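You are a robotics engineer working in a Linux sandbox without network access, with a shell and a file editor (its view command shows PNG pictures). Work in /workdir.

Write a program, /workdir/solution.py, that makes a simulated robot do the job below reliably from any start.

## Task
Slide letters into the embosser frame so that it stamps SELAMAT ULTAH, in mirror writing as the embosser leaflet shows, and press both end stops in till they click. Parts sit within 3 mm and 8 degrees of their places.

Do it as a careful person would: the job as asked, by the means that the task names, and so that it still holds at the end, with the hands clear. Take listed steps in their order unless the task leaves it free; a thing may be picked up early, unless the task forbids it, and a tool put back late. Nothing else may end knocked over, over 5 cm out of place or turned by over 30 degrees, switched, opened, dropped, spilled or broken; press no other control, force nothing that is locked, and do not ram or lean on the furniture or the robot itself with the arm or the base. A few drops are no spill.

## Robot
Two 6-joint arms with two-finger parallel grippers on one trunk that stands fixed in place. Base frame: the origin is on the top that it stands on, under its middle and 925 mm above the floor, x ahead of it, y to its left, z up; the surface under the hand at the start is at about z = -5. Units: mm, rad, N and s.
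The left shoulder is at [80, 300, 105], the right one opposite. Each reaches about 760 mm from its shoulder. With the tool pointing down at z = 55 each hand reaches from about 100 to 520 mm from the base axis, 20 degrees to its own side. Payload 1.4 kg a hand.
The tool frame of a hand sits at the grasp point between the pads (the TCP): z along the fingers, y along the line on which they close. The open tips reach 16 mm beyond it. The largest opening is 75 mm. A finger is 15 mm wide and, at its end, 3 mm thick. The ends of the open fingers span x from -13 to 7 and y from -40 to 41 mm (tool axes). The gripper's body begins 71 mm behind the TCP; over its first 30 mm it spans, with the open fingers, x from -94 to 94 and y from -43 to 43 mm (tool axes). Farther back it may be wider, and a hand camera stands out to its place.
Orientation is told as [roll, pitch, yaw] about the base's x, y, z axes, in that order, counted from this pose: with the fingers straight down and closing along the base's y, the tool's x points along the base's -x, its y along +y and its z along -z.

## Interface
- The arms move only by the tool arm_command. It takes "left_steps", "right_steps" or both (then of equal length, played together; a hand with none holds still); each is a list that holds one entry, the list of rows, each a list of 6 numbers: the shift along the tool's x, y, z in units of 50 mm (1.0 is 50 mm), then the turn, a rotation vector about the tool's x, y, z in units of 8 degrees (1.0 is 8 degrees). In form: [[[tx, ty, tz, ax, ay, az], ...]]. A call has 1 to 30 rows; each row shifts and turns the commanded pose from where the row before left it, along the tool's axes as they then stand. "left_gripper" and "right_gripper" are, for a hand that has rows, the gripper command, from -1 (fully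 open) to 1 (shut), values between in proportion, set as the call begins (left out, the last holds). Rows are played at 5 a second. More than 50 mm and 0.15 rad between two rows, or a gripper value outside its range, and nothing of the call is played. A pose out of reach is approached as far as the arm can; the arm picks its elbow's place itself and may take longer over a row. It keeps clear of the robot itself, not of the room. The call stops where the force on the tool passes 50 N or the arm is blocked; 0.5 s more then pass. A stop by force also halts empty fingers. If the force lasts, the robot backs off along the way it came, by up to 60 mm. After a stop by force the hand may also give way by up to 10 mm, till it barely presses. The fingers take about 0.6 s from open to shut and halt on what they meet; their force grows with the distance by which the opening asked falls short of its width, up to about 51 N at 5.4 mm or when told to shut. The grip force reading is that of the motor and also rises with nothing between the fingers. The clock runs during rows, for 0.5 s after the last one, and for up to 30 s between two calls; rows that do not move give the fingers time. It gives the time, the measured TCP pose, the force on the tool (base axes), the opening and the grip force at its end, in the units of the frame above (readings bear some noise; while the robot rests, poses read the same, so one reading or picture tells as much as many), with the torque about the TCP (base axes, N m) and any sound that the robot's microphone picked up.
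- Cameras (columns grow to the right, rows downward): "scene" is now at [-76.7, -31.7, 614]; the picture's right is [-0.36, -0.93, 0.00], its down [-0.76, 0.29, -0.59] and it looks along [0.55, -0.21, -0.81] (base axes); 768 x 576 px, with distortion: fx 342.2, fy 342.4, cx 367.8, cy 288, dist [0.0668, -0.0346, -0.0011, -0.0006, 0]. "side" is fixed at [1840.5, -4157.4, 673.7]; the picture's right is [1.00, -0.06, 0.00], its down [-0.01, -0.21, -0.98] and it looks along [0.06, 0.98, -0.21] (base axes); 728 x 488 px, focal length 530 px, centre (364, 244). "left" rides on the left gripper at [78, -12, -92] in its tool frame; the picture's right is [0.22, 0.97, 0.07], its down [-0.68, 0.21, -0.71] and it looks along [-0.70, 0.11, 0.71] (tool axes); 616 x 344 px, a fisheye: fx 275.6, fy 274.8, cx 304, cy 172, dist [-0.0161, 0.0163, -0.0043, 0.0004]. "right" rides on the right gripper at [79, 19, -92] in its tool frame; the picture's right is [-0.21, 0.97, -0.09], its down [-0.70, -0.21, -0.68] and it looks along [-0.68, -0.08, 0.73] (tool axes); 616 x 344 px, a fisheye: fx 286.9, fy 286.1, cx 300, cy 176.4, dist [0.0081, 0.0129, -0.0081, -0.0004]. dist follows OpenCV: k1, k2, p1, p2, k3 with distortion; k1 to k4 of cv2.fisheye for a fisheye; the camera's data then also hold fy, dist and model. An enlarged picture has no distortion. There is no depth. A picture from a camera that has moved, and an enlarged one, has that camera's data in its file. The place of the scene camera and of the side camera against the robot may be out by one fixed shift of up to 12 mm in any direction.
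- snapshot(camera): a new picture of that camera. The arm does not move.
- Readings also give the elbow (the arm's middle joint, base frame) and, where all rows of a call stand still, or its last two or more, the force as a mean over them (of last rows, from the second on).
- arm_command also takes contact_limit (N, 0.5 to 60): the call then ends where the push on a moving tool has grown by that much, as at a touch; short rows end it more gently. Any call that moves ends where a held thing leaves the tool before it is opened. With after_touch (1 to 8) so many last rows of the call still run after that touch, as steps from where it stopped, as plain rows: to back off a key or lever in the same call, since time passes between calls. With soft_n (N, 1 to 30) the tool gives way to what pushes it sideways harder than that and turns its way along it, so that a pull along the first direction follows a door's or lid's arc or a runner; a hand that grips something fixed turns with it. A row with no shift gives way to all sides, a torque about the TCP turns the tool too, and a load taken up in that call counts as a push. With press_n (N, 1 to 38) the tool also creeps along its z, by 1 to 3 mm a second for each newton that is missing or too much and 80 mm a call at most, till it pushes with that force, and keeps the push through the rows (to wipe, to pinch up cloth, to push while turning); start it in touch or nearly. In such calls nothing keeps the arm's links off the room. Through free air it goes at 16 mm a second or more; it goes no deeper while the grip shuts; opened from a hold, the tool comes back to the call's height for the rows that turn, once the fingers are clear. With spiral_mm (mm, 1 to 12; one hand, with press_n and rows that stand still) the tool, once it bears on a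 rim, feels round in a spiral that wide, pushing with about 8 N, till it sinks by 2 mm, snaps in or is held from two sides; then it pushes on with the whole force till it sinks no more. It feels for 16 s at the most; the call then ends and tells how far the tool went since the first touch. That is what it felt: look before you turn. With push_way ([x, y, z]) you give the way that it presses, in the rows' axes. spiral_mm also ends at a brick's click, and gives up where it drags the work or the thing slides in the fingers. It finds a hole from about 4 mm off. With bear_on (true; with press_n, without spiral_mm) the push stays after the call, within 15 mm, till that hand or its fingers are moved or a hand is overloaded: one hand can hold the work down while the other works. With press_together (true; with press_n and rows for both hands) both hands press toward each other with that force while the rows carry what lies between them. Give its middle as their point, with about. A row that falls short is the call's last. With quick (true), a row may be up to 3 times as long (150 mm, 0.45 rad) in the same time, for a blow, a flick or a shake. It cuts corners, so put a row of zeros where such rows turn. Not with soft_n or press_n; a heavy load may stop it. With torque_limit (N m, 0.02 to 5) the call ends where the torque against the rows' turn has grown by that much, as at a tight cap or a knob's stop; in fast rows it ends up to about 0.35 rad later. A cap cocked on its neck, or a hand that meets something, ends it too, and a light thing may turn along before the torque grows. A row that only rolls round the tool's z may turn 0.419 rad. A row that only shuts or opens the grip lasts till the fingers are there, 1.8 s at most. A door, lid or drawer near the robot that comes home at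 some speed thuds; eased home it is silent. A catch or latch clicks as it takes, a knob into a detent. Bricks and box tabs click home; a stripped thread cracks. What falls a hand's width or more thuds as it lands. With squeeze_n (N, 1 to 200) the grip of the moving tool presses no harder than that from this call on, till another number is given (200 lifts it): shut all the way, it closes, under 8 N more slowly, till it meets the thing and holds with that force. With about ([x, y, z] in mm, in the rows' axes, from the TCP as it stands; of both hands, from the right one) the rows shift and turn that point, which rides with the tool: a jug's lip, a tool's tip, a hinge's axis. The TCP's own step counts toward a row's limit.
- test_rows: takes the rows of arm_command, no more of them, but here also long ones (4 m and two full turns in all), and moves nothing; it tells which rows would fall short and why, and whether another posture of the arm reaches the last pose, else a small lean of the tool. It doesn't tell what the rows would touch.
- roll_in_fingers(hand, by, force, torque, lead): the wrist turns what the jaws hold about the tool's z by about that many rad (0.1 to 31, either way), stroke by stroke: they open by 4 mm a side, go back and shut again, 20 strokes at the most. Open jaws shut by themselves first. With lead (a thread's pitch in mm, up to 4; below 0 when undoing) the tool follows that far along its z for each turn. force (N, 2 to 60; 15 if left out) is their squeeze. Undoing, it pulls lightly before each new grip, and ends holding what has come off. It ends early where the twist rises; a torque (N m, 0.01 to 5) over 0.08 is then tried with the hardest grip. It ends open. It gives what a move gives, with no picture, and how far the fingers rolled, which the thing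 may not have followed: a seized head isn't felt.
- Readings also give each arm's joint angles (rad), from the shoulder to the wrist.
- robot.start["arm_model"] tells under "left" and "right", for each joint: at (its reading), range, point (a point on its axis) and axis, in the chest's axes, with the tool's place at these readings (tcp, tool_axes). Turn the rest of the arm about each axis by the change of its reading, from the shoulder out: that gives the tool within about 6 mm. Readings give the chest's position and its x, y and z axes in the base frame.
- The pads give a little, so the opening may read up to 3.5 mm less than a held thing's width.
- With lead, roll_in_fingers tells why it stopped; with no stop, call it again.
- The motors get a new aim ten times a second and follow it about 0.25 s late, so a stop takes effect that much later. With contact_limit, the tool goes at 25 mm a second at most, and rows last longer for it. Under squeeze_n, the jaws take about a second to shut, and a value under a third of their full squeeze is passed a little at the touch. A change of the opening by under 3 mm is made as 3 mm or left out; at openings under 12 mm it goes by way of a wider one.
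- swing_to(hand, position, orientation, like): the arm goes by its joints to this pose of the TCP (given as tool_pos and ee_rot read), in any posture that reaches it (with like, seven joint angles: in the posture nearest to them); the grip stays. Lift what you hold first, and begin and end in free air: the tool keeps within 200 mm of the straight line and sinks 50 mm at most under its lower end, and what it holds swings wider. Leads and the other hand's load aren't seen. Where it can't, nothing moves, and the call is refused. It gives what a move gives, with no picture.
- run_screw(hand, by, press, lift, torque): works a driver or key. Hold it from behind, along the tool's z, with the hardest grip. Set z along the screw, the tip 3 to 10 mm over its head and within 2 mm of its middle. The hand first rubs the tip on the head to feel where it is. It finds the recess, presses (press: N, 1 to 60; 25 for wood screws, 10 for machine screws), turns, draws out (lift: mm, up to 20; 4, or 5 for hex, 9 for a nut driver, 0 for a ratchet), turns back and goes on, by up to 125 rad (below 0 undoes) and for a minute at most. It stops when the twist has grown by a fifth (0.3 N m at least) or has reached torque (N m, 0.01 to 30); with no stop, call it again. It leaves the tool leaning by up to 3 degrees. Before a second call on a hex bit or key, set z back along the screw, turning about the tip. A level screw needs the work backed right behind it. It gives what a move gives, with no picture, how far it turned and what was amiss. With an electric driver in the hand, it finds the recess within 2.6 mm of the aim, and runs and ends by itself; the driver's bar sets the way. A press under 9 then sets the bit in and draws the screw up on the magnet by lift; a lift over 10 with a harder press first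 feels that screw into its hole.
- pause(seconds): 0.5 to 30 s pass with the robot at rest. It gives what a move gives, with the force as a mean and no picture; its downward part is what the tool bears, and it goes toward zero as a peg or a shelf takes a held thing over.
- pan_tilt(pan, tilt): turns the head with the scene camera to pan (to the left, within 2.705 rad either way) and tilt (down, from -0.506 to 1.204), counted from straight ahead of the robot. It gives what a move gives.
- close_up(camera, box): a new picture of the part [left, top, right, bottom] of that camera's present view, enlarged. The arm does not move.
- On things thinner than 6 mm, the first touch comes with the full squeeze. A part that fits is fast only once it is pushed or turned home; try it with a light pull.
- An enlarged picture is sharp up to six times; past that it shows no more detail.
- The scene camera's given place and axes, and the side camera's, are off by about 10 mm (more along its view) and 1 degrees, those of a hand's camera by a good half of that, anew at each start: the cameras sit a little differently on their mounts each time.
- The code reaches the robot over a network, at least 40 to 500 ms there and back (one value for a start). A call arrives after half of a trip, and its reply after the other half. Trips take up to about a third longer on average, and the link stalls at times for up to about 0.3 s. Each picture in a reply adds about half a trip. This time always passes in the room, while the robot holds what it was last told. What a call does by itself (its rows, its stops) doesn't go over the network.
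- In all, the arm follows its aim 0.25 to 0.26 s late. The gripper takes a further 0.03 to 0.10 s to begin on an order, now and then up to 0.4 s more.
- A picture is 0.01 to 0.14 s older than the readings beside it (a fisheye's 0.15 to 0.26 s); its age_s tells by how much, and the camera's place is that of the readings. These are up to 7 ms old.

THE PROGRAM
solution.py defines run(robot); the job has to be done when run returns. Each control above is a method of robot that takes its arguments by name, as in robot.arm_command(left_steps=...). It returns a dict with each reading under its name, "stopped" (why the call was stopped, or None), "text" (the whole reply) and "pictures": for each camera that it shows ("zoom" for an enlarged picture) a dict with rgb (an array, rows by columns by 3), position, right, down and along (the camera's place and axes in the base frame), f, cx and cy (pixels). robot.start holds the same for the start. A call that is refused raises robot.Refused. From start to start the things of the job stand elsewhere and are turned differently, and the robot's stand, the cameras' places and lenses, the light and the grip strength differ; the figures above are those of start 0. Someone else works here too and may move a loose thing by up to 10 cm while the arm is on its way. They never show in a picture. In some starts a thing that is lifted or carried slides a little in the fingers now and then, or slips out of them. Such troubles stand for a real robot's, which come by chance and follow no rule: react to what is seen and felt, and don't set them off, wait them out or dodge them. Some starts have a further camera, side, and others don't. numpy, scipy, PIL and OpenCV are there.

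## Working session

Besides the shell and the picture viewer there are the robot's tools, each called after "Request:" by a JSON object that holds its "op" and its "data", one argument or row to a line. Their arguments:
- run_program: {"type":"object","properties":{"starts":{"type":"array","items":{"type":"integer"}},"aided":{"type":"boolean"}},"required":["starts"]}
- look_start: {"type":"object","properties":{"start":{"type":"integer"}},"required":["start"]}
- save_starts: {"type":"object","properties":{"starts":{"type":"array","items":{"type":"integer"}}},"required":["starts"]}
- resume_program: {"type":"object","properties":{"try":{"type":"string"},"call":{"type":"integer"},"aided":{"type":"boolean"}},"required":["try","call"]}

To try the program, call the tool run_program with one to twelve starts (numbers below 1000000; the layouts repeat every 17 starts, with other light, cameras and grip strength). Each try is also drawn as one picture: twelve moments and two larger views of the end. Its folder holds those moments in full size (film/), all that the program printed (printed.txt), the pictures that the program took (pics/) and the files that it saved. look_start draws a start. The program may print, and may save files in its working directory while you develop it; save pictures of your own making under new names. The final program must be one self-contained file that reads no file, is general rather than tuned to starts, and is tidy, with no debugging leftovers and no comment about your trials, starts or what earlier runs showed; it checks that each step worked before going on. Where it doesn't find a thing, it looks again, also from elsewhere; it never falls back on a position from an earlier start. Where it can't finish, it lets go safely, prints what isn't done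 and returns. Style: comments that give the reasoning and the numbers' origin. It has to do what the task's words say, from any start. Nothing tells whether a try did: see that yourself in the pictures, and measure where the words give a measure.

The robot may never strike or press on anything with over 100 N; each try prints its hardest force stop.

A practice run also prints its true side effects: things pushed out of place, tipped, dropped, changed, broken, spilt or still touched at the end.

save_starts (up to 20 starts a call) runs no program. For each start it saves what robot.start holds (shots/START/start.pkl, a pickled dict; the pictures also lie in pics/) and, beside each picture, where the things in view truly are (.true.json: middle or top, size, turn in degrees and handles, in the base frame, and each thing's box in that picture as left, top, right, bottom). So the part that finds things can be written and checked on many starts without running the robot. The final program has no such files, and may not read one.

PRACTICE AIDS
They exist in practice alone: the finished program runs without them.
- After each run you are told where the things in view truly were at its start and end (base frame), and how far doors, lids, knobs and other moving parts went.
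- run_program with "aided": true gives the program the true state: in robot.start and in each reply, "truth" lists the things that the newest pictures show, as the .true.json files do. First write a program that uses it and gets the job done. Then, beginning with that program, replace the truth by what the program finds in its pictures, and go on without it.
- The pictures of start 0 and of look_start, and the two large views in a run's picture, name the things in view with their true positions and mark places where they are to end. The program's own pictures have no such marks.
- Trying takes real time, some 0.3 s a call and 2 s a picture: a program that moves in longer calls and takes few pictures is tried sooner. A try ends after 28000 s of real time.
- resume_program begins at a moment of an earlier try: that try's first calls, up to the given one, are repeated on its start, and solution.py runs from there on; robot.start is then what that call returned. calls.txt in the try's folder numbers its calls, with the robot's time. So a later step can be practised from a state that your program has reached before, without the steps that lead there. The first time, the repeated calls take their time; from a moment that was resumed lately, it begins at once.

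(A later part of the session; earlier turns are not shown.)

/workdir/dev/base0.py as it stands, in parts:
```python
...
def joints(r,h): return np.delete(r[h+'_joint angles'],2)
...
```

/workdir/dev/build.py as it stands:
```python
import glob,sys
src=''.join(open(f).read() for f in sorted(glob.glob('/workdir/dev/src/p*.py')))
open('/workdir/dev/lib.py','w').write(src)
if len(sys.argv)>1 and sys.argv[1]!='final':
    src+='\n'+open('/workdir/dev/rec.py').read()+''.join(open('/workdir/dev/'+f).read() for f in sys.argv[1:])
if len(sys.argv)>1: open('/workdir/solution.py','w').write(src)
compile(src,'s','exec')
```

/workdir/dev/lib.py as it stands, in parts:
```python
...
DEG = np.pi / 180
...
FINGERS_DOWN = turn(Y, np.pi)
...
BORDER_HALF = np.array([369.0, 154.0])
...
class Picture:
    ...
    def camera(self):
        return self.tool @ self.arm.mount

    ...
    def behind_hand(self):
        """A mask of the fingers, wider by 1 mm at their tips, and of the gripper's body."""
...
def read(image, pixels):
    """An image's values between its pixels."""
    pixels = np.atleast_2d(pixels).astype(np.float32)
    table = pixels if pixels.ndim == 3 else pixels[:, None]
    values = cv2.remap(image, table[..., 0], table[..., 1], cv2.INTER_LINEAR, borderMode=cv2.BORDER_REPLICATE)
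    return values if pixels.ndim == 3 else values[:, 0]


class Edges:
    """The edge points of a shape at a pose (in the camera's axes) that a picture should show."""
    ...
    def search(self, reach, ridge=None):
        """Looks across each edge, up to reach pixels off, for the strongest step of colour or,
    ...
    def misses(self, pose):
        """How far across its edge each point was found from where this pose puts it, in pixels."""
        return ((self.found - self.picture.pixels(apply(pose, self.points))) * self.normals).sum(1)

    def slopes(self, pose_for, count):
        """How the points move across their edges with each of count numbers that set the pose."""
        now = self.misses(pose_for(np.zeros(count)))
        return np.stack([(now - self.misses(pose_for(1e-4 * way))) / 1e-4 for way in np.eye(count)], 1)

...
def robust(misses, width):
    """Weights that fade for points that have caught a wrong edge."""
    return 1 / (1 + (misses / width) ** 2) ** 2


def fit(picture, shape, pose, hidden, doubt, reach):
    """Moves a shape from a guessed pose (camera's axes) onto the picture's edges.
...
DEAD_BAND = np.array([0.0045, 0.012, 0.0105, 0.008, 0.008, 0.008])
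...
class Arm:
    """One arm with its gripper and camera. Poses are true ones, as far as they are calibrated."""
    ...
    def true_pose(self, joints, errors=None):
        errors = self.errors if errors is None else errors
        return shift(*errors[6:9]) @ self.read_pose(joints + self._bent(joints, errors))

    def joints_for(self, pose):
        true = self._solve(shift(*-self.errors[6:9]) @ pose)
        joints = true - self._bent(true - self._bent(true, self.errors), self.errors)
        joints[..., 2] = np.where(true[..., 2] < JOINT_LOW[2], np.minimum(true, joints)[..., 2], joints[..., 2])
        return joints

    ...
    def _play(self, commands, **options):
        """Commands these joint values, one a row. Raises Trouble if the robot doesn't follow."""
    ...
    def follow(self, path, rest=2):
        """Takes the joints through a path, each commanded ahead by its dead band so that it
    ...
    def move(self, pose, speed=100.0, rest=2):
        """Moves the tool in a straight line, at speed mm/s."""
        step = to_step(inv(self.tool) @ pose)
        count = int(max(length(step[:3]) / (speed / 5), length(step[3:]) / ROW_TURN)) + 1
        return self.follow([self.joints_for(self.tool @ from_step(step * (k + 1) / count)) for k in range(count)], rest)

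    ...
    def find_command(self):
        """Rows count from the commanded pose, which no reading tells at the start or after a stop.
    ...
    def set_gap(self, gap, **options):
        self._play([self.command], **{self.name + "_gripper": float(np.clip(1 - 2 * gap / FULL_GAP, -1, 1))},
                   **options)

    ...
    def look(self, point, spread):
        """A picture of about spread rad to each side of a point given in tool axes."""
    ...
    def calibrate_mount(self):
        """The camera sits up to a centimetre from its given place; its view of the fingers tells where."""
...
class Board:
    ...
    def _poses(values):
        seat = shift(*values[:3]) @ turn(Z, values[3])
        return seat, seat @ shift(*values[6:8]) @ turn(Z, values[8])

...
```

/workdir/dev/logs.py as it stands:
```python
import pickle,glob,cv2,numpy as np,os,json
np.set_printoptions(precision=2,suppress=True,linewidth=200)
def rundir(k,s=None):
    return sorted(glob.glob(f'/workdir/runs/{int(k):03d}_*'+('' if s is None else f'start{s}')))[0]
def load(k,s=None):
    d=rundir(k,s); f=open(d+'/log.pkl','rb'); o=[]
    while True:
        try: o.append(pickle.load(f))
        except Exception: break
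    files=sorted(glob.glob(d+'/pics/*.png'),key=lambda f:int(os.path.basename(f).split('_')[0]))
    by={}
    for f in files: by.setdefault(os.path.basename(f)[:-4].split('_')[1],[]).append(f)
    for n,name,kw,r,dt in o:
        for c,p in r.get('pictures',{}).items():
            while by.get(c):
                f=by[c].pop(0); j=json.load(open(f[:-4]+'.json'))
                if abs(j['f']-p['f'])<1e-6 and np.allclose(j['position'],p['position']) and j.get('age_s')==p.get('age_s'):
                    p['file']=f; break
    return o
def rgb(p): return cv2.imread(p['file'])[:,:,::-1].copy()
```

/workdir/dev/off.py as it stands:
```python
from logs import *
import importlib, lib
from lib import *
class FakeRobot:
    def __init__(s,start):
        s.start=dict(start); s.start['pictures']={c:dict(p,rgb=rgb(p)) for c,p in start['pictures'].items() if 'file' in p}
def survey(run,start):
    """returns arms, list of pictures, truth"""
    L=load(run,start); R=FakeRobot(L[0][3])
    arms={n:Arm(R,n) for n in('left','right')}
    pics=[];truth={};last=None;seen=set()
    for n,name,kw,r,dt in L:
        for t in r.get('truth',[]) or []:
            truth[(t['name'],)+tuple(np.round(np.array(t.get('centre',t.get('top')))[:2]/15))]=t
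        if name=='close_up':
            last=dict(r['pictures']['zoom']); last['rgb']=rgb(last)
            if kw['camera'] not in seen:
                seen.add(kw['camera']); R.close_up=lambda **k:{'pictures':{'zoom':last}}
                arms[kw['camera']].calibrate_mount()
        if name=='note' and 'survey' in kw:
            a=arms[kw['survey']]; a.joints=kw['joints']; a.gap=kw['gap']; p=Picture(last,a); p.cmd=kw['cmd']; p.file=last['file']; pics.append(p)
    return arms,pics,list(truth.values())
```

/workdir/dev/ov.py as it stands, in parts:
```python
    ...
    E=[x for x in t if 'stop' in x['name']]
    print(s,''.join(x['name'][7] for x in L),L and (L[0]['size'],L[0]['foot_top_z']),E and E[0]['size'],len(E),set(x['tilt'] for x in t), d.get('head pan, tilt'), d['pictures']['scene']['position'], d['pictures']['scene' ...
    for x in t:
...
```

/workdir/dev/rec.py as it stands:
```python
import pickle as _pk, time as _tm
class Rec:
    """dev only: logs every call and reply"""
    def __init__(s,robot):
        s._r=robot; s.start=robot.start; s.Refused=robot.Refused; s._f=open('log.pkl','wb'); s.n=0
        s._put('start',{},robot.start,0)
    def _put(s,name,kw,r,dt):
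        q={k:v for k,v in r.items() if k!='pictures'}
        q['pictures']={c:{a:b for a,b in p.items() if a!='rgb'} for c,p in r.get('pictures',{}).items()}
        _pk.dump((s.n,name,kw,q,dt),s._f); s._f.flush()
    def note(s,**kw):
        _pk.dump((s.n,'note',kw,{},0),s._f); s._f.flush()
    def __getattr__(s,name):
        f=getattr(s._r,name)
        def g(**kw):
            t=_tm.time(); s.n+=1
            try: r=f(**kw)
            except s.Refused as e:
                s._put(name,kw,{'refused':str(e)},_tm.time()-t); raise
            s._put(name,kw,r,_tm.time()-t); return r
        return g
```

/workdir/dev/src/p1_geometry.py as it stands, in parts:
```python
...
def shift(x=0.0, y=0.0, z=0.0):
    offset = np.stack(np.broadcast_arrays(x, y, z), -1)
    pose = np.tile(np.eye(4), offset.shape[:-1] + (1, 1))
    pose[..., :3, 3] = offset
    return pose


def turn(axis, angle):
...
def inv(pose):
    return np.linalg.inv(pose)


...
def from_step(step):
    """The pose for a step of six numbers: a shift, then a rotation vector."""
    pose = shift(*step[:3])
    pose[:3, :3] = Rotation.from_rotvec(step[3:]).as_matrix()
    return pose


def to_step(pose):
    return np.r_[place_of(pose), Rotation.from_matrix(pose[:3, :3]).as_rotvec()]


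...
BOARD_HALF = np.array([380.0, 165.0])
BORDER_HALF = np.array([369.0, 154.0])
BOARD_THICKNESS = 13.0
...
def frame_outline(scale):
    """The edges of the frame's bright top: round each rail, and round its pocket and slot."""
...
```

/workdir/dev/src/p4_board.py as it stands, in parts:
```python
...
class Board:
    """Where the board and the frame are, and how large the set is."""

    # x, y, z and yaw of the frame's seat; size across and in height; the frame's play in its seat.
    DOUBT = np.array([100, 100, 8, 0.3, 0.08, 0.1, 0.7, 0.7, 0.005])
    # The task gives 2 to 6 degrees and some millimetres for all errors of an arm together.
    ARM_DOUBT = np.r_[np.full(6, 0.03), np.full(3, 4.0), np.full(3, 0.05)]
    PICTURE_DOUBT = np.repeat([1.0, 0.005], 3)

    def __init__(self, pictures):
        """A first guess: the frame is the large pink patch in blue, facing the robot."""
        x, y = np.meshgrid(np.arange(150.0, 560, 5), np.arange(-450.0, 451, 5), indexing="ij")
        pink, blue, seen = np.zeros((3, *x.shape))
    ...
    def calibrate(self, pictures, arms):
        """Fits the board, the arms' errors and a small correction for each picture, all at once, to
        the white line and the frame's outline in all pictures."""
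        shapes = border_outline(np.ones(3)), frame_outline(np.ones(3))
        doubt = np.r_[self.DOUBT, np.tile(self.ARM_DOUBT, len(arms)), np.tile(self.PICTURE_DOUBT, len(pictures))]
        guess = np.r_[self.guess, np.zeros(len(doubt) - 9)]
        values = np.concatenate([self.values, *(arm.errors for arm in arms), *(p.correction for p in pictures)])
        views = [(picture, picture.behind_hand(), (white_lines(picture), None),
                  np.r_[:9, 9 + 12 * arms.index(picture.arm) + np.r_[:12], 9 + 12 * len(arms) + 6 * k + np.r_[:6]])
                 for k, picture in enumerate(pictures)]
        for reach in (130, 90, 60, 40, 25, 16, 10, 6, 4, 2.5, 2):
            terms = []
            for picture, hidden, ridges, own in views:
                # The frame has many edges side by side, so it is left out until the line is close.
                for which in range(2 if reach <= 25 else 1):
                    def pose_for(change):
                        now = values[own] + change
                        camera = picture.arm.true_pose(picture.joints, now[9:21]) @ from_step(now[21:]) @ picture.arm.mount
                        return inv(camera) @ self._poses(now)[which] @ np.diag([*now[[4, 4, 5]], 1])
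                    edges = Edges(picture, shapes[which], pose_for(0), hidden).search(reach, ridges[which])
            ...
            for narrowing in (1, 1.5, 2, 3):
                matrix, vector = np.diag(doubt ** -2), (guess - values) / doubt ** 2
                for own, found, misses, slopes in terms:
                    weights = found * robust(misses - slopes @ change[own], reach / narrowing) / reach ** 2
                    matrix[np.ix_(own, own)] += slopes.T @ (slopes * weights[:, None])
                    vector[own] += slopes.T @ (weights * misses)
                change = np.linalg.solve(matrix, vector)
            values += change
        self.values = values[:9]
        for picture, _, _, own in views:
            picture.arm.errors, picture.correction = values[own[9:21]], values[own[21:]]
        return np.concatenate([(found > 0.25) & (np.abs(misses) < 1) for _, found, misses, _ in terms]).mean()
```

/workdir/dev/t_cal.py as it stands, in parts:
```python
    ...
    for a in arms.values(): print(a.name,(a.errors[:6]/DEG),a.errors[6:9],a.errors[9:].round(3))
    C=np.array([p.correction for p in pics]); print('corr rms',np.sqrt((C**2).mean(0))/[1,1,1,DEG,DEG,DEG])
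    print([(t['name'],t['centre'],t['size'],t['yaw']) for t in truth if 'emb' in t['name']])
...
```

View /workdir/view/a.png

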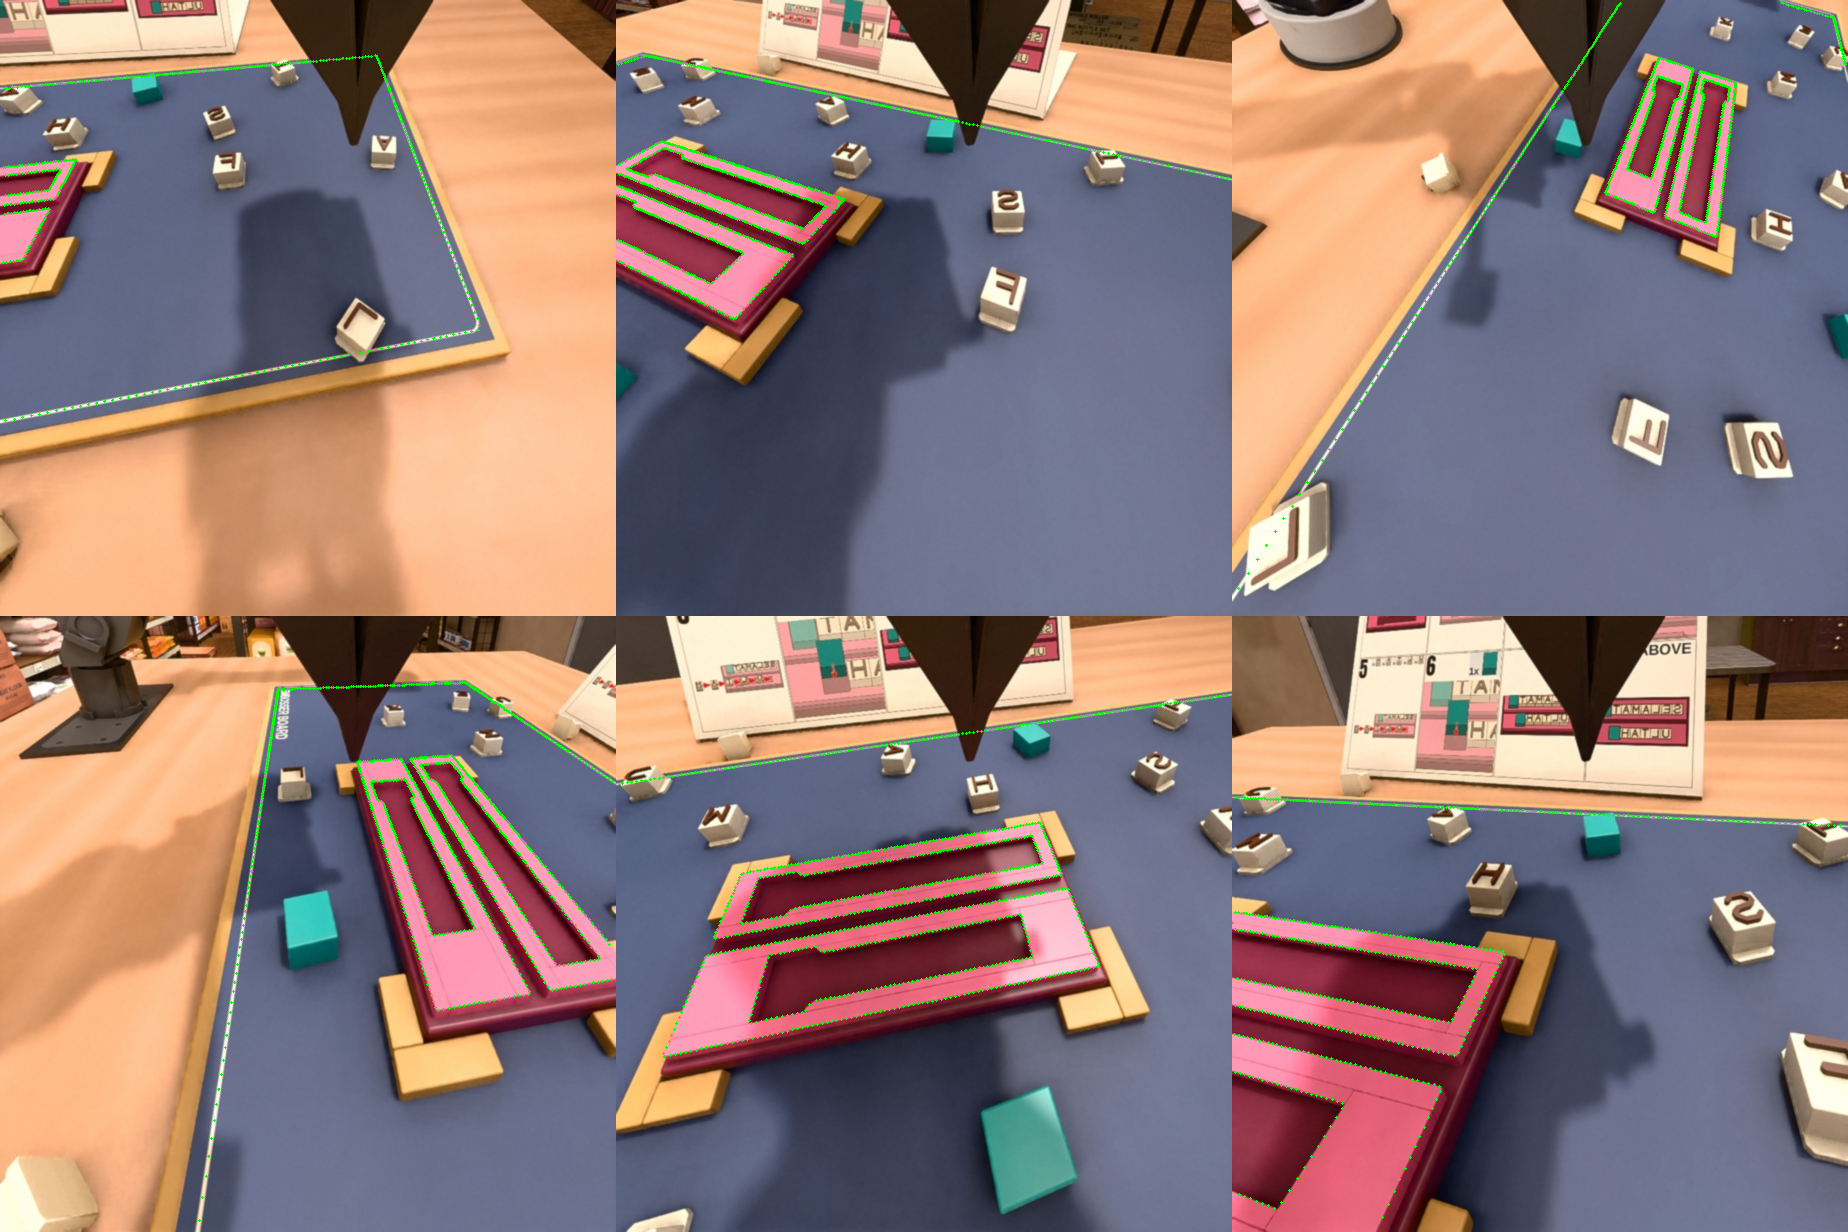

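```bash
cd /workdir/dev; cat > t_cal2.py <<'EOF'
import sys,time
from off import *
src=open('src/p4_board.py').read()
# dev: two more numbers at the end, the border's size
src=src.replace("np.tile(self.PICTURE_DOUBT, len(pictures))]","np.tile(self.PICTURE_DOUBT, len(pictures)),.05,.05]").replace("for p in pictures)])","for p in pictures),[0,0]])").replace("6 * k + np.r_[:6]])","6 * k + np.r_[:6],-2,-1])").replace("now[21:]","now[21:27]").replace("own[21:]","own[21:27]").replace("np.diag([*now[[4, 4, 5]], 1])","np.diag([*now[[4, 4, 5]], 1])@np.diag([*(1+now[27:]*(which==0)),1,1])").replace("self.values = values[:9]","self.values = values[:9]; self.half=BORDER_HALF*(1+values[-2:])").replace("0.7, 0.7, 0.005","3,3,.02")
exec(src)
for s in map(int,sys.argv[1:]):
    arms,pics,truth=survey(6,s); t=time.time()
    B=Board(pics); sh=B.calibrate(pics,list(arms.values())); print(s,round(sh,2),round(time.time()-t,1),B.values.round(3).tolist(),round(B.values[3]/DEG,1),B.half)
    for a in arms.values(): print('  ',a.name,(a.errors[:6]/DEG),a.errors[6:9],a.errors[9:].round(3))
    C=np.array([p.correction for p in pics]); print('   corr rms',np.sqrt((C**2).mean(0))/[1,1,1,DEG,DEG,DEG])
    print('  ',[(t['name'][9:],t['centre'],t['size'],t['yaw'],t['foot_top_z']) for t in truth if 'emb' in t['name']])
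EOF
python3 t_cal2.py 0 2 3 10 13 21
```

```text
0 0.88 3.4 [279.883, -121.916, 4.499, -1.565, 1.072, 1.044, -0.665, -0.264, -0.0] -89.7 [366.42 150.76]
   left [-0.44 -0.59  1.95  2.73 -1.17 -0.99] [-0.67 -1.25 -0.28] [0.04 0.04 0.04]
   right [-0.91 -0.41  2.07  3.66 -1.28  0.23] [0.71 1.25 0.4 ] [-0.    0.03  0.07]
   corr rms [0.77 0.66 0.59 0.22 0.2  0.15]
   [('board', [334.0, -122.0, 7.0], [817.0, 355.0, 23.0], -89.0, [-5.0, 18.0]), ('frame', [302.0, -122.0, 20.0], [206.0, 99.0, 21.0], -89.0, [9.0, 30.0])]
2 0.91 3.5 [358.858, -2.664, 4.984, -1.58, 0.947, 0.887, -0.328, -0.118, 0.0] -90.5 [366.05 150.63]
   left [ 3.27 -0.32  1.46  2.48  1.2   0.44] [3.57 1.46 1.38] [0.02 0.03 0.06]
   right [ 3.58  0.   -0.89 -4.72  0.71 -0.4 ] [-3.59 -1.51 -1.37] [0.03 0.03 0.04]
   corr rms [0.8  0.58 0.65 0.21 0.2  0.17]
   [('frame', [354.0, -18.0, 16.0], [182.0, 87.0, 18.0], -94.0, [7.0, 25.0]), ('board', [383.0, -19.0, 5.0], [720.0, 313.0, 20.0], -94.0, [-4.0, 15.0])]
3 0.82 3.3 [326.269, -114.846, 0.735, -1.563, 1.011, 0.954, -0.287, 0.143, -0.001] -89.5 [365.11 150.25]
   left [ 0.08 -0.54  0.61  0.87  0.54 -2.35] [-0.11  0.92 -0.4 ] [0.02 0.04 0.03]
   right [-0.32 -0.3   1.03  0.86 -1.12 -0.63] [ 0.13 -0.91  1.47] [0.03 0.04 0.05]
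   corr rms [0.76 0.56 0.58 0.16 0.15 0.17]
   [('frame', [333.0, -114.0, 13.0], [194.0, 93.0, 20.0], -89.0, [3.0, 22.0]), ('board', [364.0, -114.0, 1.0], [768.0, 334.0, 21.0], -89.0, [-10.0, 11.0])]
10 0.9 3.3 [365.083, -96.271, 2.319, -1.483, 0.979, 0.99, -0.49, -0.046, -0.0] -85.0 [365.91 150.52]
   left [-0.96 -0.34 -0.16 -1.82 -1.35  1.09] [-0.63 -0.35 -0.54] [0.02 0.02 0.04]
   right [-0.31 -0.23  0.44 -0.74  0.82  4.58] [0.62 0.37 1.21] [0.02 0.03 0.05]
   corr rms [0.63 0.61 0.48 0.23 0.19 0.17]
   [('frame', [361.0, -95.0, 14.0], [188.0, 90.0, 20.0], -84.0, [4.0, 24.0]), ('board', [390.0, -92.0, 2.0], [743.0, 323.0, 22.0], -84.0, [-9.0, 13.0])]
13 0.82 3.4 [350.061, 61.39, 5.149, -1.669, 0.917, 0.751, 0.228, -0.114, 0.0] -95.6 [366.18 150.66]
   left [-1.59 -0.53  0.66 -0.2  -1.45  0.88] [-1.6   0.08 -0.53] [0.03 0.04 0.04]
   right [-1.47 -0.69  1.57  2.26 -0.59  5.45] [ 1.61 -0.07  0.49] [0.02 0.04 0.05]
   corr rms [0.68 0.52 0.54 0.19 0.15 0.17]
   [('frame', [357.0, 64.0, 16.0], [176.0, 84.0, 15.0], -95.0, [8.0, 23.0]), ('board', [385.0, 62.0, 7.0], [697.0, 303.0, 16.0], -95.0, [-2.0, 15.0])]
21 0.95 3.5 [297.775, 106.792, 5.855, -1.707, 1.007, 0.86, -0.101, -0.069, 0.0] -97.8 [365.77 150.47]
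   left [-0.93 -0.24  1.    0.37  0.16  1.02] [-0.87 -0.93 -0.02] [0.02 0.02 0.05]
   right [-0.71 -0.75  1.93  2.34  0.47  1.51] [ 0.89  0.96 -0.2 ] [0.03 0.04 0.04]
   corr rms [0.7  0.59 0.47 0.18 0.17 0.15]
   [('board', [338.0, 107.0, 8.0], [766.0, 333.0, 19.0], -97.0, [-2.0, 17.0]), ('frame', [307.0, 111.0, 19.0], [194.0, 93.0, 18.0], -97.0, [10.0, 27.0])]
```

```bash
cd /workdir/dev; sed -i 's/BORDER_HALF = np.array(\[369.0, 154.0\])/BORDER_HALF = np.array([366.0, 150.6])/' src/p1_geometry.py; python3 build.py; cat > t_cal3.py <<'EOF'
import sys,time
from off import *
from scipy.optimize import least_squares
Board.PICTURE_DOUBT=np.repeat([3.,0.015],3)
for s in map(int,sys.argv[1:]):
    arms,pics,truth=survey(6,s)
    B=Board(pics); sh=B.calibrate(pics,list(arms.values()))
    fr=[t for t in truth if 'frame' in t['name']][0]
    W=shift(*fr['centre'][:2],fr['foot_top_z'][0])@turn(Z,fr['yaw']*DEG)@inv(B._poses(B.values)[1])
    for a in arms.values():
        P=[]
        for p in pics:
            if p.arm is not a or p.gap>5: continue
            e=Edges(p,frame_outline(B.values[[4,4,5]]),inv(p.camera)@B._poses(B.values)[1],p.behind_hand())
            if len(e.points)>200: P.append(p)
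        T=np.array([W@p.tool for p in P]); Q=np.array([p.joints for p in P]); D=np.array([p.cmd-p.joints for p in P])
        for mode in 'none','back','back+tool':
            def res(v):
                M=shift(*v[18:20],0)@turn(Z,v[20])@a.true_pose(Q+np.clip(D/0.003,-1,1)*v[12:18]*(mode!='none'),v[:12])@from_step(v[21:27]*(mode=='back+tool'))
                r=np.array([to_step(inv(m)@t) for m,t in zip(M,T)])
                res.r=r
                return np.r_[(r/np.repeat([.3,.002],3)).ravel(),v/np.r_[Board.ARM_DOUBT,[.01]*6,.5,.5,.005,2,2,2,.01,.01,.01]]
            v=least_squares(res,np.zeros(27)).x; res(v)
            print(s,a.name,len(P),mode,'rms',np.sqrt((res.r**2).mean(0))/[1,1,1,DEG,DEG,DEG],'base',v[6:9].round(1),'sag',v[9:12].round(3),'back',(v[12:18]*1000).round(1),v[21:24].round(1),(v[24:]/DEG).round(1))
EOF
python3 t_cal3.py 0 2 21
```

```text
0 left 3 none rms [0.34 0.4  0.14 0.05 0.05 0.08] base [ 7.  -3.4  5.1] sag [-0.07  0.05  0.07] back [-0. -0. -0. -0. -0.  0.] [0. 0. 0.] [0. 0. 0.]
0 left 3 back rms [0.21 0.28 0.06 0.05 0.06 0.09] base [ 8.4 -3.   4. ] sag [-0.04 -0.01  0.  ] back [-1.8 -0.7 -0.  -2.7 -1.6  0.7] [0. 0. 0.] [0. 0. 0.]
0 left 3 back+tool rms [0.11 0.14 0.05 0.01 0.04 0.06] base [ 7.8 -0.8  3. ] sag [-0.02 -0.01  0.  ] back [-1.7 -2.1 -0.5 -2.2  2.4 -0.3] [ 0.9 -0.7 -2. ] [-0.   0.6 -0. ]
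0 right 11 none rms [0.7  0.76 0.45 0.3  0.26 0.18] base [21.4 -2.7  0.8] sag [-0.03  0.05  0.19] back [-0. -0.  0.  0. -0.  0.] [0. 0. 0.] [0. 0. 0.]
0 right 11 back rms [0.43 0.45 0.48 0.26 0.23 0.08] base [21.5 -3.4  3.1] sag [-0.04  0.02  0.1 ] back [-3.3  0.1 -1.2 -2.2 -2.  -1.2] [0. 0. 0.] [0. 0. 0.]
0 right 11 back+tool rms [0.22 0.27 0.39 0.14 0.11 0.1 ] base [20.9 -3.4 -2.3] sag [-0.01  0.01  0.06] back [-3.7 -1.1 -1.4 -1.8 -1.3 -1. ] [-0.5  0.3 -4.2] [ 0.3  0.3 -0. ]
2 left 7 none rms [0.73 0.87 0.57 0.24 0.25 0.18] base [14.5  2.3 -0.2] sag [0.01 0.02 0.16] back [-0.  0.  0.  0.  0. -0.] [0. 0. 0.] [0. 0. 0.]
2 left 7 back rms [0.28 0.17 0.51 0.25 0.26 0.1 ] base [14.6  3.1  2.4] sag [ 0.03 -0.01  0.11] back [-3.4 -1.9 -1.1 -1.4 -1.7 -0.6] [0. 0. 0.] [0. 0. 0.]
2 left 7 back+tool rms [0.12 0.13 0.42 0.04 0.11 0.09] base [14.6  4.6  0.6] sag [ 0.03 -0.03  0.04] back [-3.  -2.3 -1.  -2.5 -0.9 -1. ] [ 0.1  0.1 -2.3] [-0.4  0.3  0. ]
2 right 10 none rms [0.83 0.73 0.76 0.24 0.22 0.18] base [-23.    2.6   3.2] sag [ 0.04 -0.04  0.12] back [-0.  0.  0.  0.  0.  0.] [0. 0. 0.] [0. 0. 0.]
2 right 10 back rms [0.66 0.48 0.65 0.23 0.21 0.1 ] base [-23.5   3.2   6.1] sag [ 0.04 -0.    0.07] back [-2.  -1.5 -1.7 -0.6 -1.9 -0.3] [0. 0. 0.] [0. 0. 0.]
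2 right 10 back+tool rms [0.38 0.36 0.63 0.11 0.15 0.09] base [-23.6   2.4  -2.5] sag [ 0.04 -0.04  0.03] back [-2.  -1.6 -1.3 -0.3 -0.9 -0.5] [-0.4  0.2 -5.3] [ 0.3  0.1 -0.1]
21 left 11 none rms [0.63 0.64 0.5  0.24 0.22 0.17] base [ 4.  -0.3  2.4] sag [0.02 0.03 0.13] back [ 0. -0. -0.  0.  0.  0.] [0. 0. 0.] [0. 0. 0.]
21 left 11 back rms [0.3  0.23 0.4  0.22 0.23 0.06] base [4.3 0.1 3.2] sag [0.03 0.   0.09] back [-3.2 -0.8 -0.3 -1.2 -2.8 -0.5] [0. 0. 0.] [0. 0. 0.]
21 left 11 back+tool rms [0.18 0.13 0.38 0.14 0.12 0.05] base [ 3.8  0.  -0.8] sag [ 0.05 -0.01  0.06] back [-3.  -1.5 -0.4 -0.5 -2.  -0.5] [-0.2 -0.1 -3.5] [-0.2  0.3  0.1]
21 right 3 none rms [0.31 0.3  0.09 0.03 0.05 0.03] base [7.4 1.  5.6] sag [-0.04  0.07  0.08] back [ 0.  0.  0.  0. -0.  0.] [0. 0. 0.] [0. 0. 0.]
21 right 3 back rms [0.2  0.26 0.04 0.03 0.05 0.04] base [7.5 0.7 3.8] sag [-0.01  0.01  0.  ] back [-1.4 -0.5  0.8 -2.8 -0.5  0.8] [0. 0. 0.] [0. 0. 0.]
21 right 3 back+tool rms [0.11 0.14 0.02 0.01 0.04 0.02] base [7.3 0.4 2.8] sag [ 0. -0.  0.] back [-1.4 -0.9  0.6 -2.4  2.2  0.1] [ 0.9  0.3 -1.7] [-0.   0.3  0.1]
```

```bash
cd /workdir/dev; cat > x_play.py <<'EOF'
def run(robot):
    robot=Rec(robot)
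    a=Arm(robot,'right'); a.find_command(); a.calibrate_mount()
    a.set_gap(20)
    def pic(**k):
        a.look([10,0,30],0.5); robot.note(survey='right',joints=a.joints,gap=a.gap,cmd=a.command,**k)
    for x,y,z,yaw in (380,-220,110,10),(330,-100,110,90):
        q=a.joints_for(shift(x,y,z)@turn(Z,yaw*DEG)@FINGERS_DOWN)
        a.follow(list(np.linspace(a.joints,q,int(np.abs(q-a.joints).max()/0.11)+2)[1:]))
    fr=[t for t in robot.snapshot(camera='right')['truth'] if t['name']=='embosser frame'][0]
    a.move(shift(fr['centre'][0],fr['centre'][1]+50,75)@turn(Z,90*DEG)@FINGERS_DOWN)
    for j in range(6):
        e=np.eye(6)[j]*(0.002 if j==0 else 0.003)
        for k in [8]+[-1]*14+[1]*13:
            c=a.command+e*k; a._play([c,c]); pic(j=j)
EOF
python3 build.py x_play.py
```

```text
(no output)
```

Request:
{"op": "run_program", "data": {
  "starts": [0,10],
  "aided": true
}}

```text
start 0: the program ran to its end; ended at 285 s after 343 calls; force stops 0; side effects: none; picture: runs/007_start0/film.png
truly, at the start (base frame, mm): letter s tile middle [365.0, 113.0, 21.0], turned 98.0 degrees; letter e tile middle [179.0, -221.0, 21.0], turned -156.0 degrees; letter l tile middle [494.0, -303.0, 21.0], turned 20.0 degrees; letter a tile middle [323.0, 10.0, 21.0], turned -114.0 degrees; letter m tile middle [471.0, -45.0, 21.0], turned -31.0 degrees; letter a tile middle [205.0, -123.0, 21.0], turned 63.0 degrees; letter t tile middle [223.0, -277.0, 21.0], turned 178.0 degrees; letter u tile middle [273.0, 197.0, 21.0], turned -159.0 degrees; letter a tile middle [408.0, -390.0, 21.0], turned -45.0 degrees; letter l tile middle [483.0, -101.0, 21.0], turned -147.0 degrees; letter t tile middle [438.0, -140.0, 21.0], turned 156.0 degrees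; letter h tile middle [437.0, -89.0, 21.0], turned 112.0 degrees; end stop middle [464.0, 71.0, 19.0], turned 126.0 degrees; end stop middle [382.0, 5.0, 19.0], turned 100.0 degrees; letter f tile middle [326.0, -348.0, 21.0], turned -89.0 degrees; embosser board middle [334.0, -122.0, 7.0], turned -89.0 degrees
truly, at the end (base frame, mm): letter s tile middle [365.0, 113.0, 21.0], turned 98.0 degrees; letter e tile middle [179.0, -221.0, 21.0], turned -156.0 degrees; letter a tile middle [323.0, 10.0, 21.0], turned -114.0 degrees; letter m tile middle [471.0, -45.0, 21.0], turned -31.0 degrees; letter a tile middle [205.0, -123.0, 21.0], turned 63.0 degrees; letter t tile middle [223.0, -277.0, 21.0], turned 178.0 degrees; letter u tile middle [273.0, 197.0, 21.0], turned -159.0 degrees; letter l tile middle [483.0, -101.0, 21.0], turned -147.0 degrees; letter t tile middle [438.0, -140.0, 21.0], turned 156.0 degrees; letter h tile middle [437.0, -89.0, 21.0], turned 112.0 degrees; end stop middle [464.0, 71.0, 19.0], turned 126.0 degrees; end stop middle [382.0, 5.0, 19.0], turned 100.0 degrees; embosser frame middle [302.0, -122.0, 20.0], turned -89.0 degrees; embosser board middle [334.0, -122.0, 7.0], turned -89.0 degrees; letter k tile middle [321.0, 103.0, 21.0], turned -89.0 degrees; display cake board middle [200.0, -124.0, -186.0], turned -89.0 degrees

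start 10: the program ran to its end; ended at 248 s after 343 calls; force stops 0; side effects: none; picture: runs/007_start10/film.png
truly, at the start (base frame, mm): letter s tile middle [496.0, -183.0, 15.0], turned -24.0 degrees; letter e tile middle [445.0, 14.0, 15.0], turned 14.0 degrees; letter l tile middle [380.0, -215.0, 15.0], turned -110.0 degrees; letter a tile middle [526.0, 89.0, 15.0], turned -15.0 degrees; letter m tile middle [530.0, -96.0, 15.0], turned -23.0 degrees; letter a tile middle [481.0, 33.0, 15.0], turned -4.0 degrees; letter t tile middle [254.0, 162.0, 15.0], turned -48.0 degrees; letter u tile middle [365.0, 223.0, 15.0], turned -12.0 degrees; letter a tile middle [485.0, -38.0, 15.0], turned 71.0 degrees; letter l tile middle [253.0, -110.0, 15.0], turned 12.0 degrees; letter t tile middle [302.0, -320.0, 15.0], turned -149.0 degrees; letter h tile middle [263.0, -175.0, 15.0], turned -16.0 degrees; end stop middle [497.0, -274.0, 13.0], turned -136.0 degrees; end stop middle [583.0, -173.0, 2.0], turned 69.0 degrees; letter f tile middle [400.0, -297.0, 15.0], turned -84.0 degrees; letter k tile middle [360.0, 111.0, 15.0], turned -84.0 degrees
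truly, at the end (base frame, mm): letter s tile middle [496.0, -183.0, 15.0], turned -24.0 degrees; letter e tile middle [445.0, 14.0, 15.0], turned 14.0 degrees; letter l tile middle [380.0, -215.0, 15.0], turned -110.0 degrees; letter a tile middle [526.0, 89.0, 15.0], turned -15.0 degrees; letter m tile middle [530.0, -96.0, 15.0], turned -23.0 degrees; letter a tile middle [481.0, 33.0, 15.0], turned -4.0 degrees; letter t tile middle [254.0, 162.0, 15.0], turned -48.0 degrees; letter u tile middle [365.0, 223.0, 15.0], turned -12.0 degrees; letter a tile middle [485.0, -38.0, 15.0], turned 71.0 degrees; letter l tile middle [253.0, -110.0, 15.0], turned 12.0 degrees; letter t tile middle [302.0, -320.0, 15.0], turned -149.0 degrees; letter h tile middle [263.0, -175.0, 15.0], turned -16.0 degrees; end stop middle [497.0, -274.0, 13.0], turned -136.0 degrees; end stop middle [583.0, -173.0, 2.0], turned 69.0 degrees; embosser frame middle [361.0, -95.0, 14.0], turned -84.0 degrees; embosser board middle [390.0, -92.0, 2.0], turned -84.0 degrees
```

```bash
cd /workdir/dev; python3 -c "import matplotlib; print(matplotlib.__version__)"; cat > t_play.py <<'EOF'
import sys,time
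from off import *
out={}
for s in (0,10):
    arms,pics,truth=survey(6,s); B=Board(pics); B.calibrate(pics,list(arms.values()))
    a6=arms['right']
    arms,pics,truth=survey(7,s); a=arms['right']; a.errors=a6.errors
    F=B._poses(B.values)[1]; sh=frame_outline(B.values[[4,4,5]]); hid=pics[0].behind_hand()
    for j in range(6):
        P=pics[28*j:28*j+28]
        pose,share=fit(P[0],sh,inv(P[0].camera)@F,hid,[3,3,3,.02,.02,.02],3)
        Fw=P[0].camera@pose; R=[]
        for p in P:
            d=0
            for w in 8,4,2,2:
                pf=lambda c:inv(a.true_pose(p.joints+np.eye(6)[j]*(d+c[0]))@a.mount)@Fw
                e=Edges(p,sh,pf([0]),hid).search(w); m=e.misses(pf([0])); J=e.slopes(pf,1)[:,0]; W=e.weights*robust(m,w)
                d+=(W*J*m).sum()/(W*J*J).sum()
            R.append([p.cmd[j]-P[0].joints[j],p.joints[j]-P[0].joints[j],d])
        R=np.array(R).T*1000; print(s,j,round(share,2))
        for r in R: print(' '.join('%5.1f'%v for v in r))
EOF
python3 t_play.py
```

```text
0 0 1.0
  5.3   3.3   1.3  -0.7  -2.7  -4.7  -6.7  -8.7 -10.7 -12.7 -14.7 -16.7 -18.7 -20.7 -22.7 -20.7 -18.7 -16.7 -14.7 -12.7 -10.7  -8.7  -6.7  -4.7  -2.7  -0.7   1.3   3.3
  0.0  -0.6  -1.2  -1.9  -1.3  -3.4  -4.9  -5.9  -8.1  -8.1  -9.7 -11.4 -11.6 -14.9 -18.8 -17.7 -16.7 -16.1 -15.0 -14.4 -16.3 -12.7 -11.9 -11.4  -7.9  -7.9  -5.3  -5.5
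  0.0   0.8   1.2   2.2   3.8   5.5   7.4   8.2   5.7   5.7   5.6   5.3   5.8   7.0   4.4   5.2   4.3   3.7   2.3   1.2   5.4   1.1   0.1  -1.1  -0.9  -0.8  -1.3  -0.8
0 1 1.0
  8.9   5.9   2.9  -0.1  -3.1  -6.1  -9.1 -12.1 -15.1 -18.1 -21.1 -24.1 -27.1 -30.1 -33.1 -30.1 -27.1 -24.1 -21.1 -18.1 -15.1 -12.1  -9.1  -6.1  -3.1  -0.1   2.9   5.9
  0.0  -0.3  -1.5  -1.2  -0.2  -1.5  -2.4  -1.2  -1.8  -3.6  -3.9  -6.3  -6.2  -8.9 -13.3 -12.8 -12.8 -14.2 -13.8 -12.1 -12.1 -14.1 -10.8 -12.0 -12.0  -7.4  -6.9  -7.3
  0.0  -0.3  -0.5   0.8   1.8  -0.0   2.0   1.3   1.1   3.0   3.0   3.0   2.9   3.3   3.6   3.2   3.6   2.0   3.5   0.7   0.7   2.5   2.5   2.8   2.8   1.6   4.2   2.1
0 2 1.0
  5.2   2.2  -0.8  -3.8  -6.8  -9.8 -12.8 -15.8 -18.8 -21.8 -24.8 -27.8 -30.8 -33.8 -36.8 -33.8 -30.8 -27.8 -24.8 -21.8 -18.8 -15.8 -12.8  -9.8  -6.8  -3.8  -0.8   2.2
  0.0  -1.0  -1.6  -1.3  -1.4  -1.5  -9.4  -9.9  -9.9 -14.7 -16.1 -23.8 -23.2 -31.4 -35.7 -34.7 -32.7 -33.8 -29.9 -26.4 -22.5 -22.6 -12.6 -13.4 -13.1 -10.9  -0.8  -0.6
  0.0  -0.7   0.8   0.3   0.4   1.4   0.7   1.4   1.4   1.8   1.2   1.4   1.6   0.8   1.4   2.6   2.6   2.5   2.4   1.6   1.8   1.2   2.1   0.4   1.0   0.0   1.8   0.9
0 3 1.0
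  5.9   2.9  -0.1  -3.1  -6.1  -9.1 -12.1 -15.1 -18.1 -21.1 -24.1 -27.1 -30.1 -33.1 -36.1 -33.1 -30.1 -27.1 -24.1 -21.1 -18.1 -15.1 -12.1  -9.1  -6.1  -3.1  -0.1   2.9
  0.0  -0.2  -0.9  -2.5  -1.2  -4.2  -5.6  -6.3 -13.0 -13.0 -14.9 -20.4 -20.8 -33.5 -33.4 -33.4 -33.4 -29.6 -29.7 -25.3 -25.0 -24.7 -18.1 -17.9 -17.9  -9.6  -9.2  -9.2
  0.0  -0.5   0.0   1.8   2.7  -0.4   2.0   1.9   1.7   1.7   2.5   3.5   2.4   3.3   2.5   2.5   2.5   2.0   3.0  -0.1  -0.8  -0.7   0.0   0.2   0.2   0.8   0.3   0.3
0 4 1.0
 12.9   9.9   6.9   3.9   0.9  -2.1  -5.1  -8.1 -11.1 -14.1 -17.1 -20.1 -23.1 -26.1 -29.1 -26.1 -23.1 -20.1 -17.1 -14.1 -11.1  -8.1  -5.1  -2.1   0.9   3.9   6.9   9.9
  0.0  -0.0   0.0   0.0   0.0  -2.3  -2.3  -2.2  -2.2  -9.1 -11.2 -11.2 -11.3 -19.6 -19.7 -19.7 -19.6 -19.7 -19.7 -19.6 -15.4 -15.5 -11.9 -11.8 -11.8  -9.0   0.9   0.9
 -0.0   0.5   1.2   1.2   1.2   0.5   0.5   0.7   1.7   1.3   1.6   1.6   2.7   1.1   1.7   1.7   0.1   0.6   0.6  -1.1   1.1  -0.5  -1.5  -0.7  -0.8  -1.8   0.1  -0.1
0 5 1.0
  6.3   3.3   0.3  -2.7  -5.7  -8.7 -11.7 -14.7 -17.7 -20.7 -23.7 -26.7 -29.7 -32.7 -35.7 -32.7 -29.7 -26.7 -23.7 -20.7 -17.7 -14.7 -11.7  -8.7  -5.7  -2.7   0.3   3.3
  0.0  -0.5  -0.5  -2.5  -3.6  -3.6  -5.1 -12.4 -12.4 -12.6 -18.7 -18.7 -18.7 -25.3 -25.5 -25.5 -25.5 -24.5 -24.5 -24.5 -23.9 -22.2 -22.2 -22.2 -19.7 -19.7  -5.3  -5.3
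  0.1   0.9   0.9   1.9   2.5   2.6   5.8   3.5   3.5   3.6   2.7   2.7   2.7   3.2   3.3   3.3   3.3   3.0   3.1   3.1   1.7   4.3   4.3   4.3   2.8   2.8   3.0   3.0
10 0 1.0
  7.8   5.8   3.8   1.8  -0.2  -2.2  -4.2  -6.2  -8.2 -10.2 -12.2 -14.2 -16.2 -18.2 -20.2 -18.2 -16.2 -14.2 -12.2 -10.2  -8.2  -6.2  -4.2  -2.2  -0.2   1.8   3.8   5.8
  0.0  -0.3  -1.2  -2.1  -3.9  -3.9  -6.1  -6.0  -6.6  -6.6  -7.1 -11.0 -10.4 -13.9 -17.6 -17.2 -16.5 -15.6 -15.1 -13.4 -12.3 -12.3 -11.9  -9.3  -8.4  -4.7  -2.4  -2.4
  0.0  -0.1   0.8   1.5   2.5   2.5   5.2   5.3   6.1   6.1   5.4   5.4   5.2   4.9   2.9   4.3   4.0   3.7   3.2   1.8   0.5   0.5   0.6  -0.3  -0.4  -0.8   0.0  -0.2
10 1 0.99
 20.0  17.0  14.0  11.0   8.0   5.0   2.0  -1.0  -4.0  -7.0 -10.0 -13.0 -16.0 -19.0 -22.0 -19.0 -16.0 -13.0 -10.0  -7.0  -4.0  -1.0   2.0   5.0   8.0  11.0  14.0  17.0
  0.0  -0.3  -1.0   3.4   1.1   1.6   1.7   0.7   1.6   1.4   0.7   1.0   1.0   1.1  -7.0  -6.4  -6.6  -7.7  -5.0  -7.1  -4.9  -5.8  -6.3  -6.0  -5.1  -5.2  10.0   9.4
 -0.0  -0.4  -0.7  -2.1  -2.0  -1.5  -0.5  -0.0  -1.1   0.5   0.8  -1.8  -0.7  -0.9   0.7   0.9   0.0   1.1  -0.5   0.4   2.3   0.5   1.5   1.1   0.7  -0.3  -1.2   0.2
10 2 0.99
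  5.4   2.4  -0.6  -3.6  -6.6  -9.6 -12.6 -15.6 -18.6 -21.6 -24.6 -27.6 -30.6 -33.6 -36.6 -33.6 -30.6 -27.6 -24.6 -21.6 -18.6 -15.6 -12.6  -9.6  -6.6  -3.6  -0.6   2.4
  0.0   0.5   1.6   1.1  -5.6  -5.4  -7.7  -9.6 -10.5 -13.9 -13.4 -14.1 -19.9 -33.0 -32.9 -32.9 -32.4 -32.8 -23.5 -22.4 -21.6 -15.0 -14.9  -8.0  -6.4  -4.7   5.8   6.7
 -0.0  -0.3  -0.4  -0.2  -0.9  -0.1  -0.6   0.1   0.7   0.2  -0.2  -0.0   0.5  -1.2   0.3   0.3   0.3   0.1  -0.1   0.6   0.1  -2.0  -0.8  -1.8  -0.9   0.3  -0.5  -0.2
10 3 1.0
  2.3  -0.7  -3.7  -6.7  -9.7 -12.7 -15.7 -18.7 -21.7 -24.7 -27.7 -30.7 -33.7 -36.7 -39.7 -36.7 -33.7 -30.7 -27.7 -24.7 -21.7 -18.7 -15.7 -12.7  -9.7  -6.7  -3.7  -0.7
  0.0  -1.6  -1.0  -1.2  -2.2  -6.1  -5.9 -22.6 -22.6 -19.8 -23.1 -29.4 -30.0 -38.1 -38.7 -37.9 -37.9 -34.8 -34.6 -36.6 -29.9 -29.6 -25.8 -25.1 -24.1 -10.8 -10.5 -10.3
  0.0   0.3   1.0   1.0   1.0   3.1   3.6   3.6   3.1   1.2   3.3   2.5   2.3   2.8   1.6   2.2   2.2   0.6   1.2   2.0   1.0   1.2   0.5   0.6  -0.2  -1.1  -1.3  -0.8
10 4 1.0
  5.2   2.2  -0.8  -3.8  -6.8  -9.8 -12.8 -15.8 -18.8 -21.8 -24.8 -27.8 -30.8 -33.8 -36.8 -33.8 -30.8 -27.8 -24.8 -21.8 -18.8 -15.8 -12.8  -9.8  -6.8  -3.8  -0.8   2.2
  0.0   0.0   0.0  -2.7  -1.4  -4.1  -4.1  -4.1 -11.3 -12.6 -18.4 -18.4 -18.4 -18.3 -30.4 -30.4 -29.0 -28.9 -27.6 -28.9 -22.6 -22.6 -22.6 -18.4 -15.6 -16.2 -15.6  -4.9
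  0.0   0.7   1.3   2.5   2.5   5.5   3.7   4.1   4.2   5.0   4.3   3.5   3.5   4.5   4.0   3.7   1.8  -1.8   1.0  -0.1  -0.1  -0.6  -1.2  -1.1  -0.5  -0.7  -1.3  -1.3
10 5 0.99
  9.4   6.4   3.4   0.4  -2.6  -5.6  -8.6 -11.6 -14.6 -17.6 -20.6 -23.6 -26.6 -29.6 -32.6 -29.6 -26.6 -23.6 -20.6 -17.6 -14.6 -11.6  -8.6  -5.6  -2.6   0.4   3.4   6.4
  0.0   0.0   0.1   0.1   0.1  -4.8  -4.8  -4.8  -7.3  -7.8  -7.1 -15.5 -14.1 -23.2 -23.2 -23.2 -23.2 -20.2 -20.0 -20.0 -20.0 -13.1 -13.1 -12.7 -12.0 -12.0 -12.0  -0.3
 -0.0  -0.0   0.9   0.9   0.9  -0.7  -0.7  -0.7   3.5   4.3   2.3   4.9   4.8  -0.1  -0.1  -0.1  -0.1  -3.3   1.7   1.7   1.7  -2.9  -2.9  -0.3  -1.0  -1.0  -1.0   0.8Traceback (most recent call last):
  File "<string>", line 1, in <module>
    import matplotlib; print(matplotlib.__version__)
    ^^^^^^^^^^^^^^^^^
ModuleNotFoundError: No module named 'matplotlib'
```

```bash
cd /workdir/dev; cat > x_rep.py <<'EOF'
def run(robot):
    robot=Rec(robot); rng=np.random.default_rng(0)
    a=Arm(robot,'right'); a.find_command()
    for pi,(x,y,z,yaw) in enumerate([(380,-220,80,10),(330,-100,80,90),(260,-200,80,40)]):
        q=a.joints_for(shift(x,y,z)@turn(Z,yaw*DEG)@FINGERS_DOWN)
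        a.follow(list(np.linspace(a.joints,q,int(np.abs(q-a.joints).max()/0.11)+2)[1:]))
        sg=np.array([1,1,1,-1,1,1.])
        for mode,(amp,rows) in enumerate([(0.012,1),(0.025,1),(0.025,2),(0.025,4)]):
            for k in range(8):
                t=q+rng.normal(0,0.004,6)
                b=t-sg*(DEAD_BAND+amp); e=t+sg*DEAD_BAND
                a._play([b,b]+list(np.linspace(b,e,rows+1)[1:])+[e]); robot.note(pi=pi,mode=mode,err=a.joints-t)
        for mode,(h,sp) in enumerate([(20,100),(20,50),(20,20)],4):
            for k in range(8):
                t=q+rng.normal(0,0.004,6); P=a.true_pose(t)
                a.move(shift(z=h)@P,rest=0); a.move(P,sp,rest=1); robot.note(pi=pi,mode=mode,err=a.joints-t)
        for k in range(12):
            t=q+rng.normal(0,0.004,6); j0=a.joints
            a.follow([t],rest=1); robot.note(pi=pi,mode=7,err=a.joints-t,want=t-j0)
EOF
python3 build.py x_rep.py
```

```text
(no output)
```

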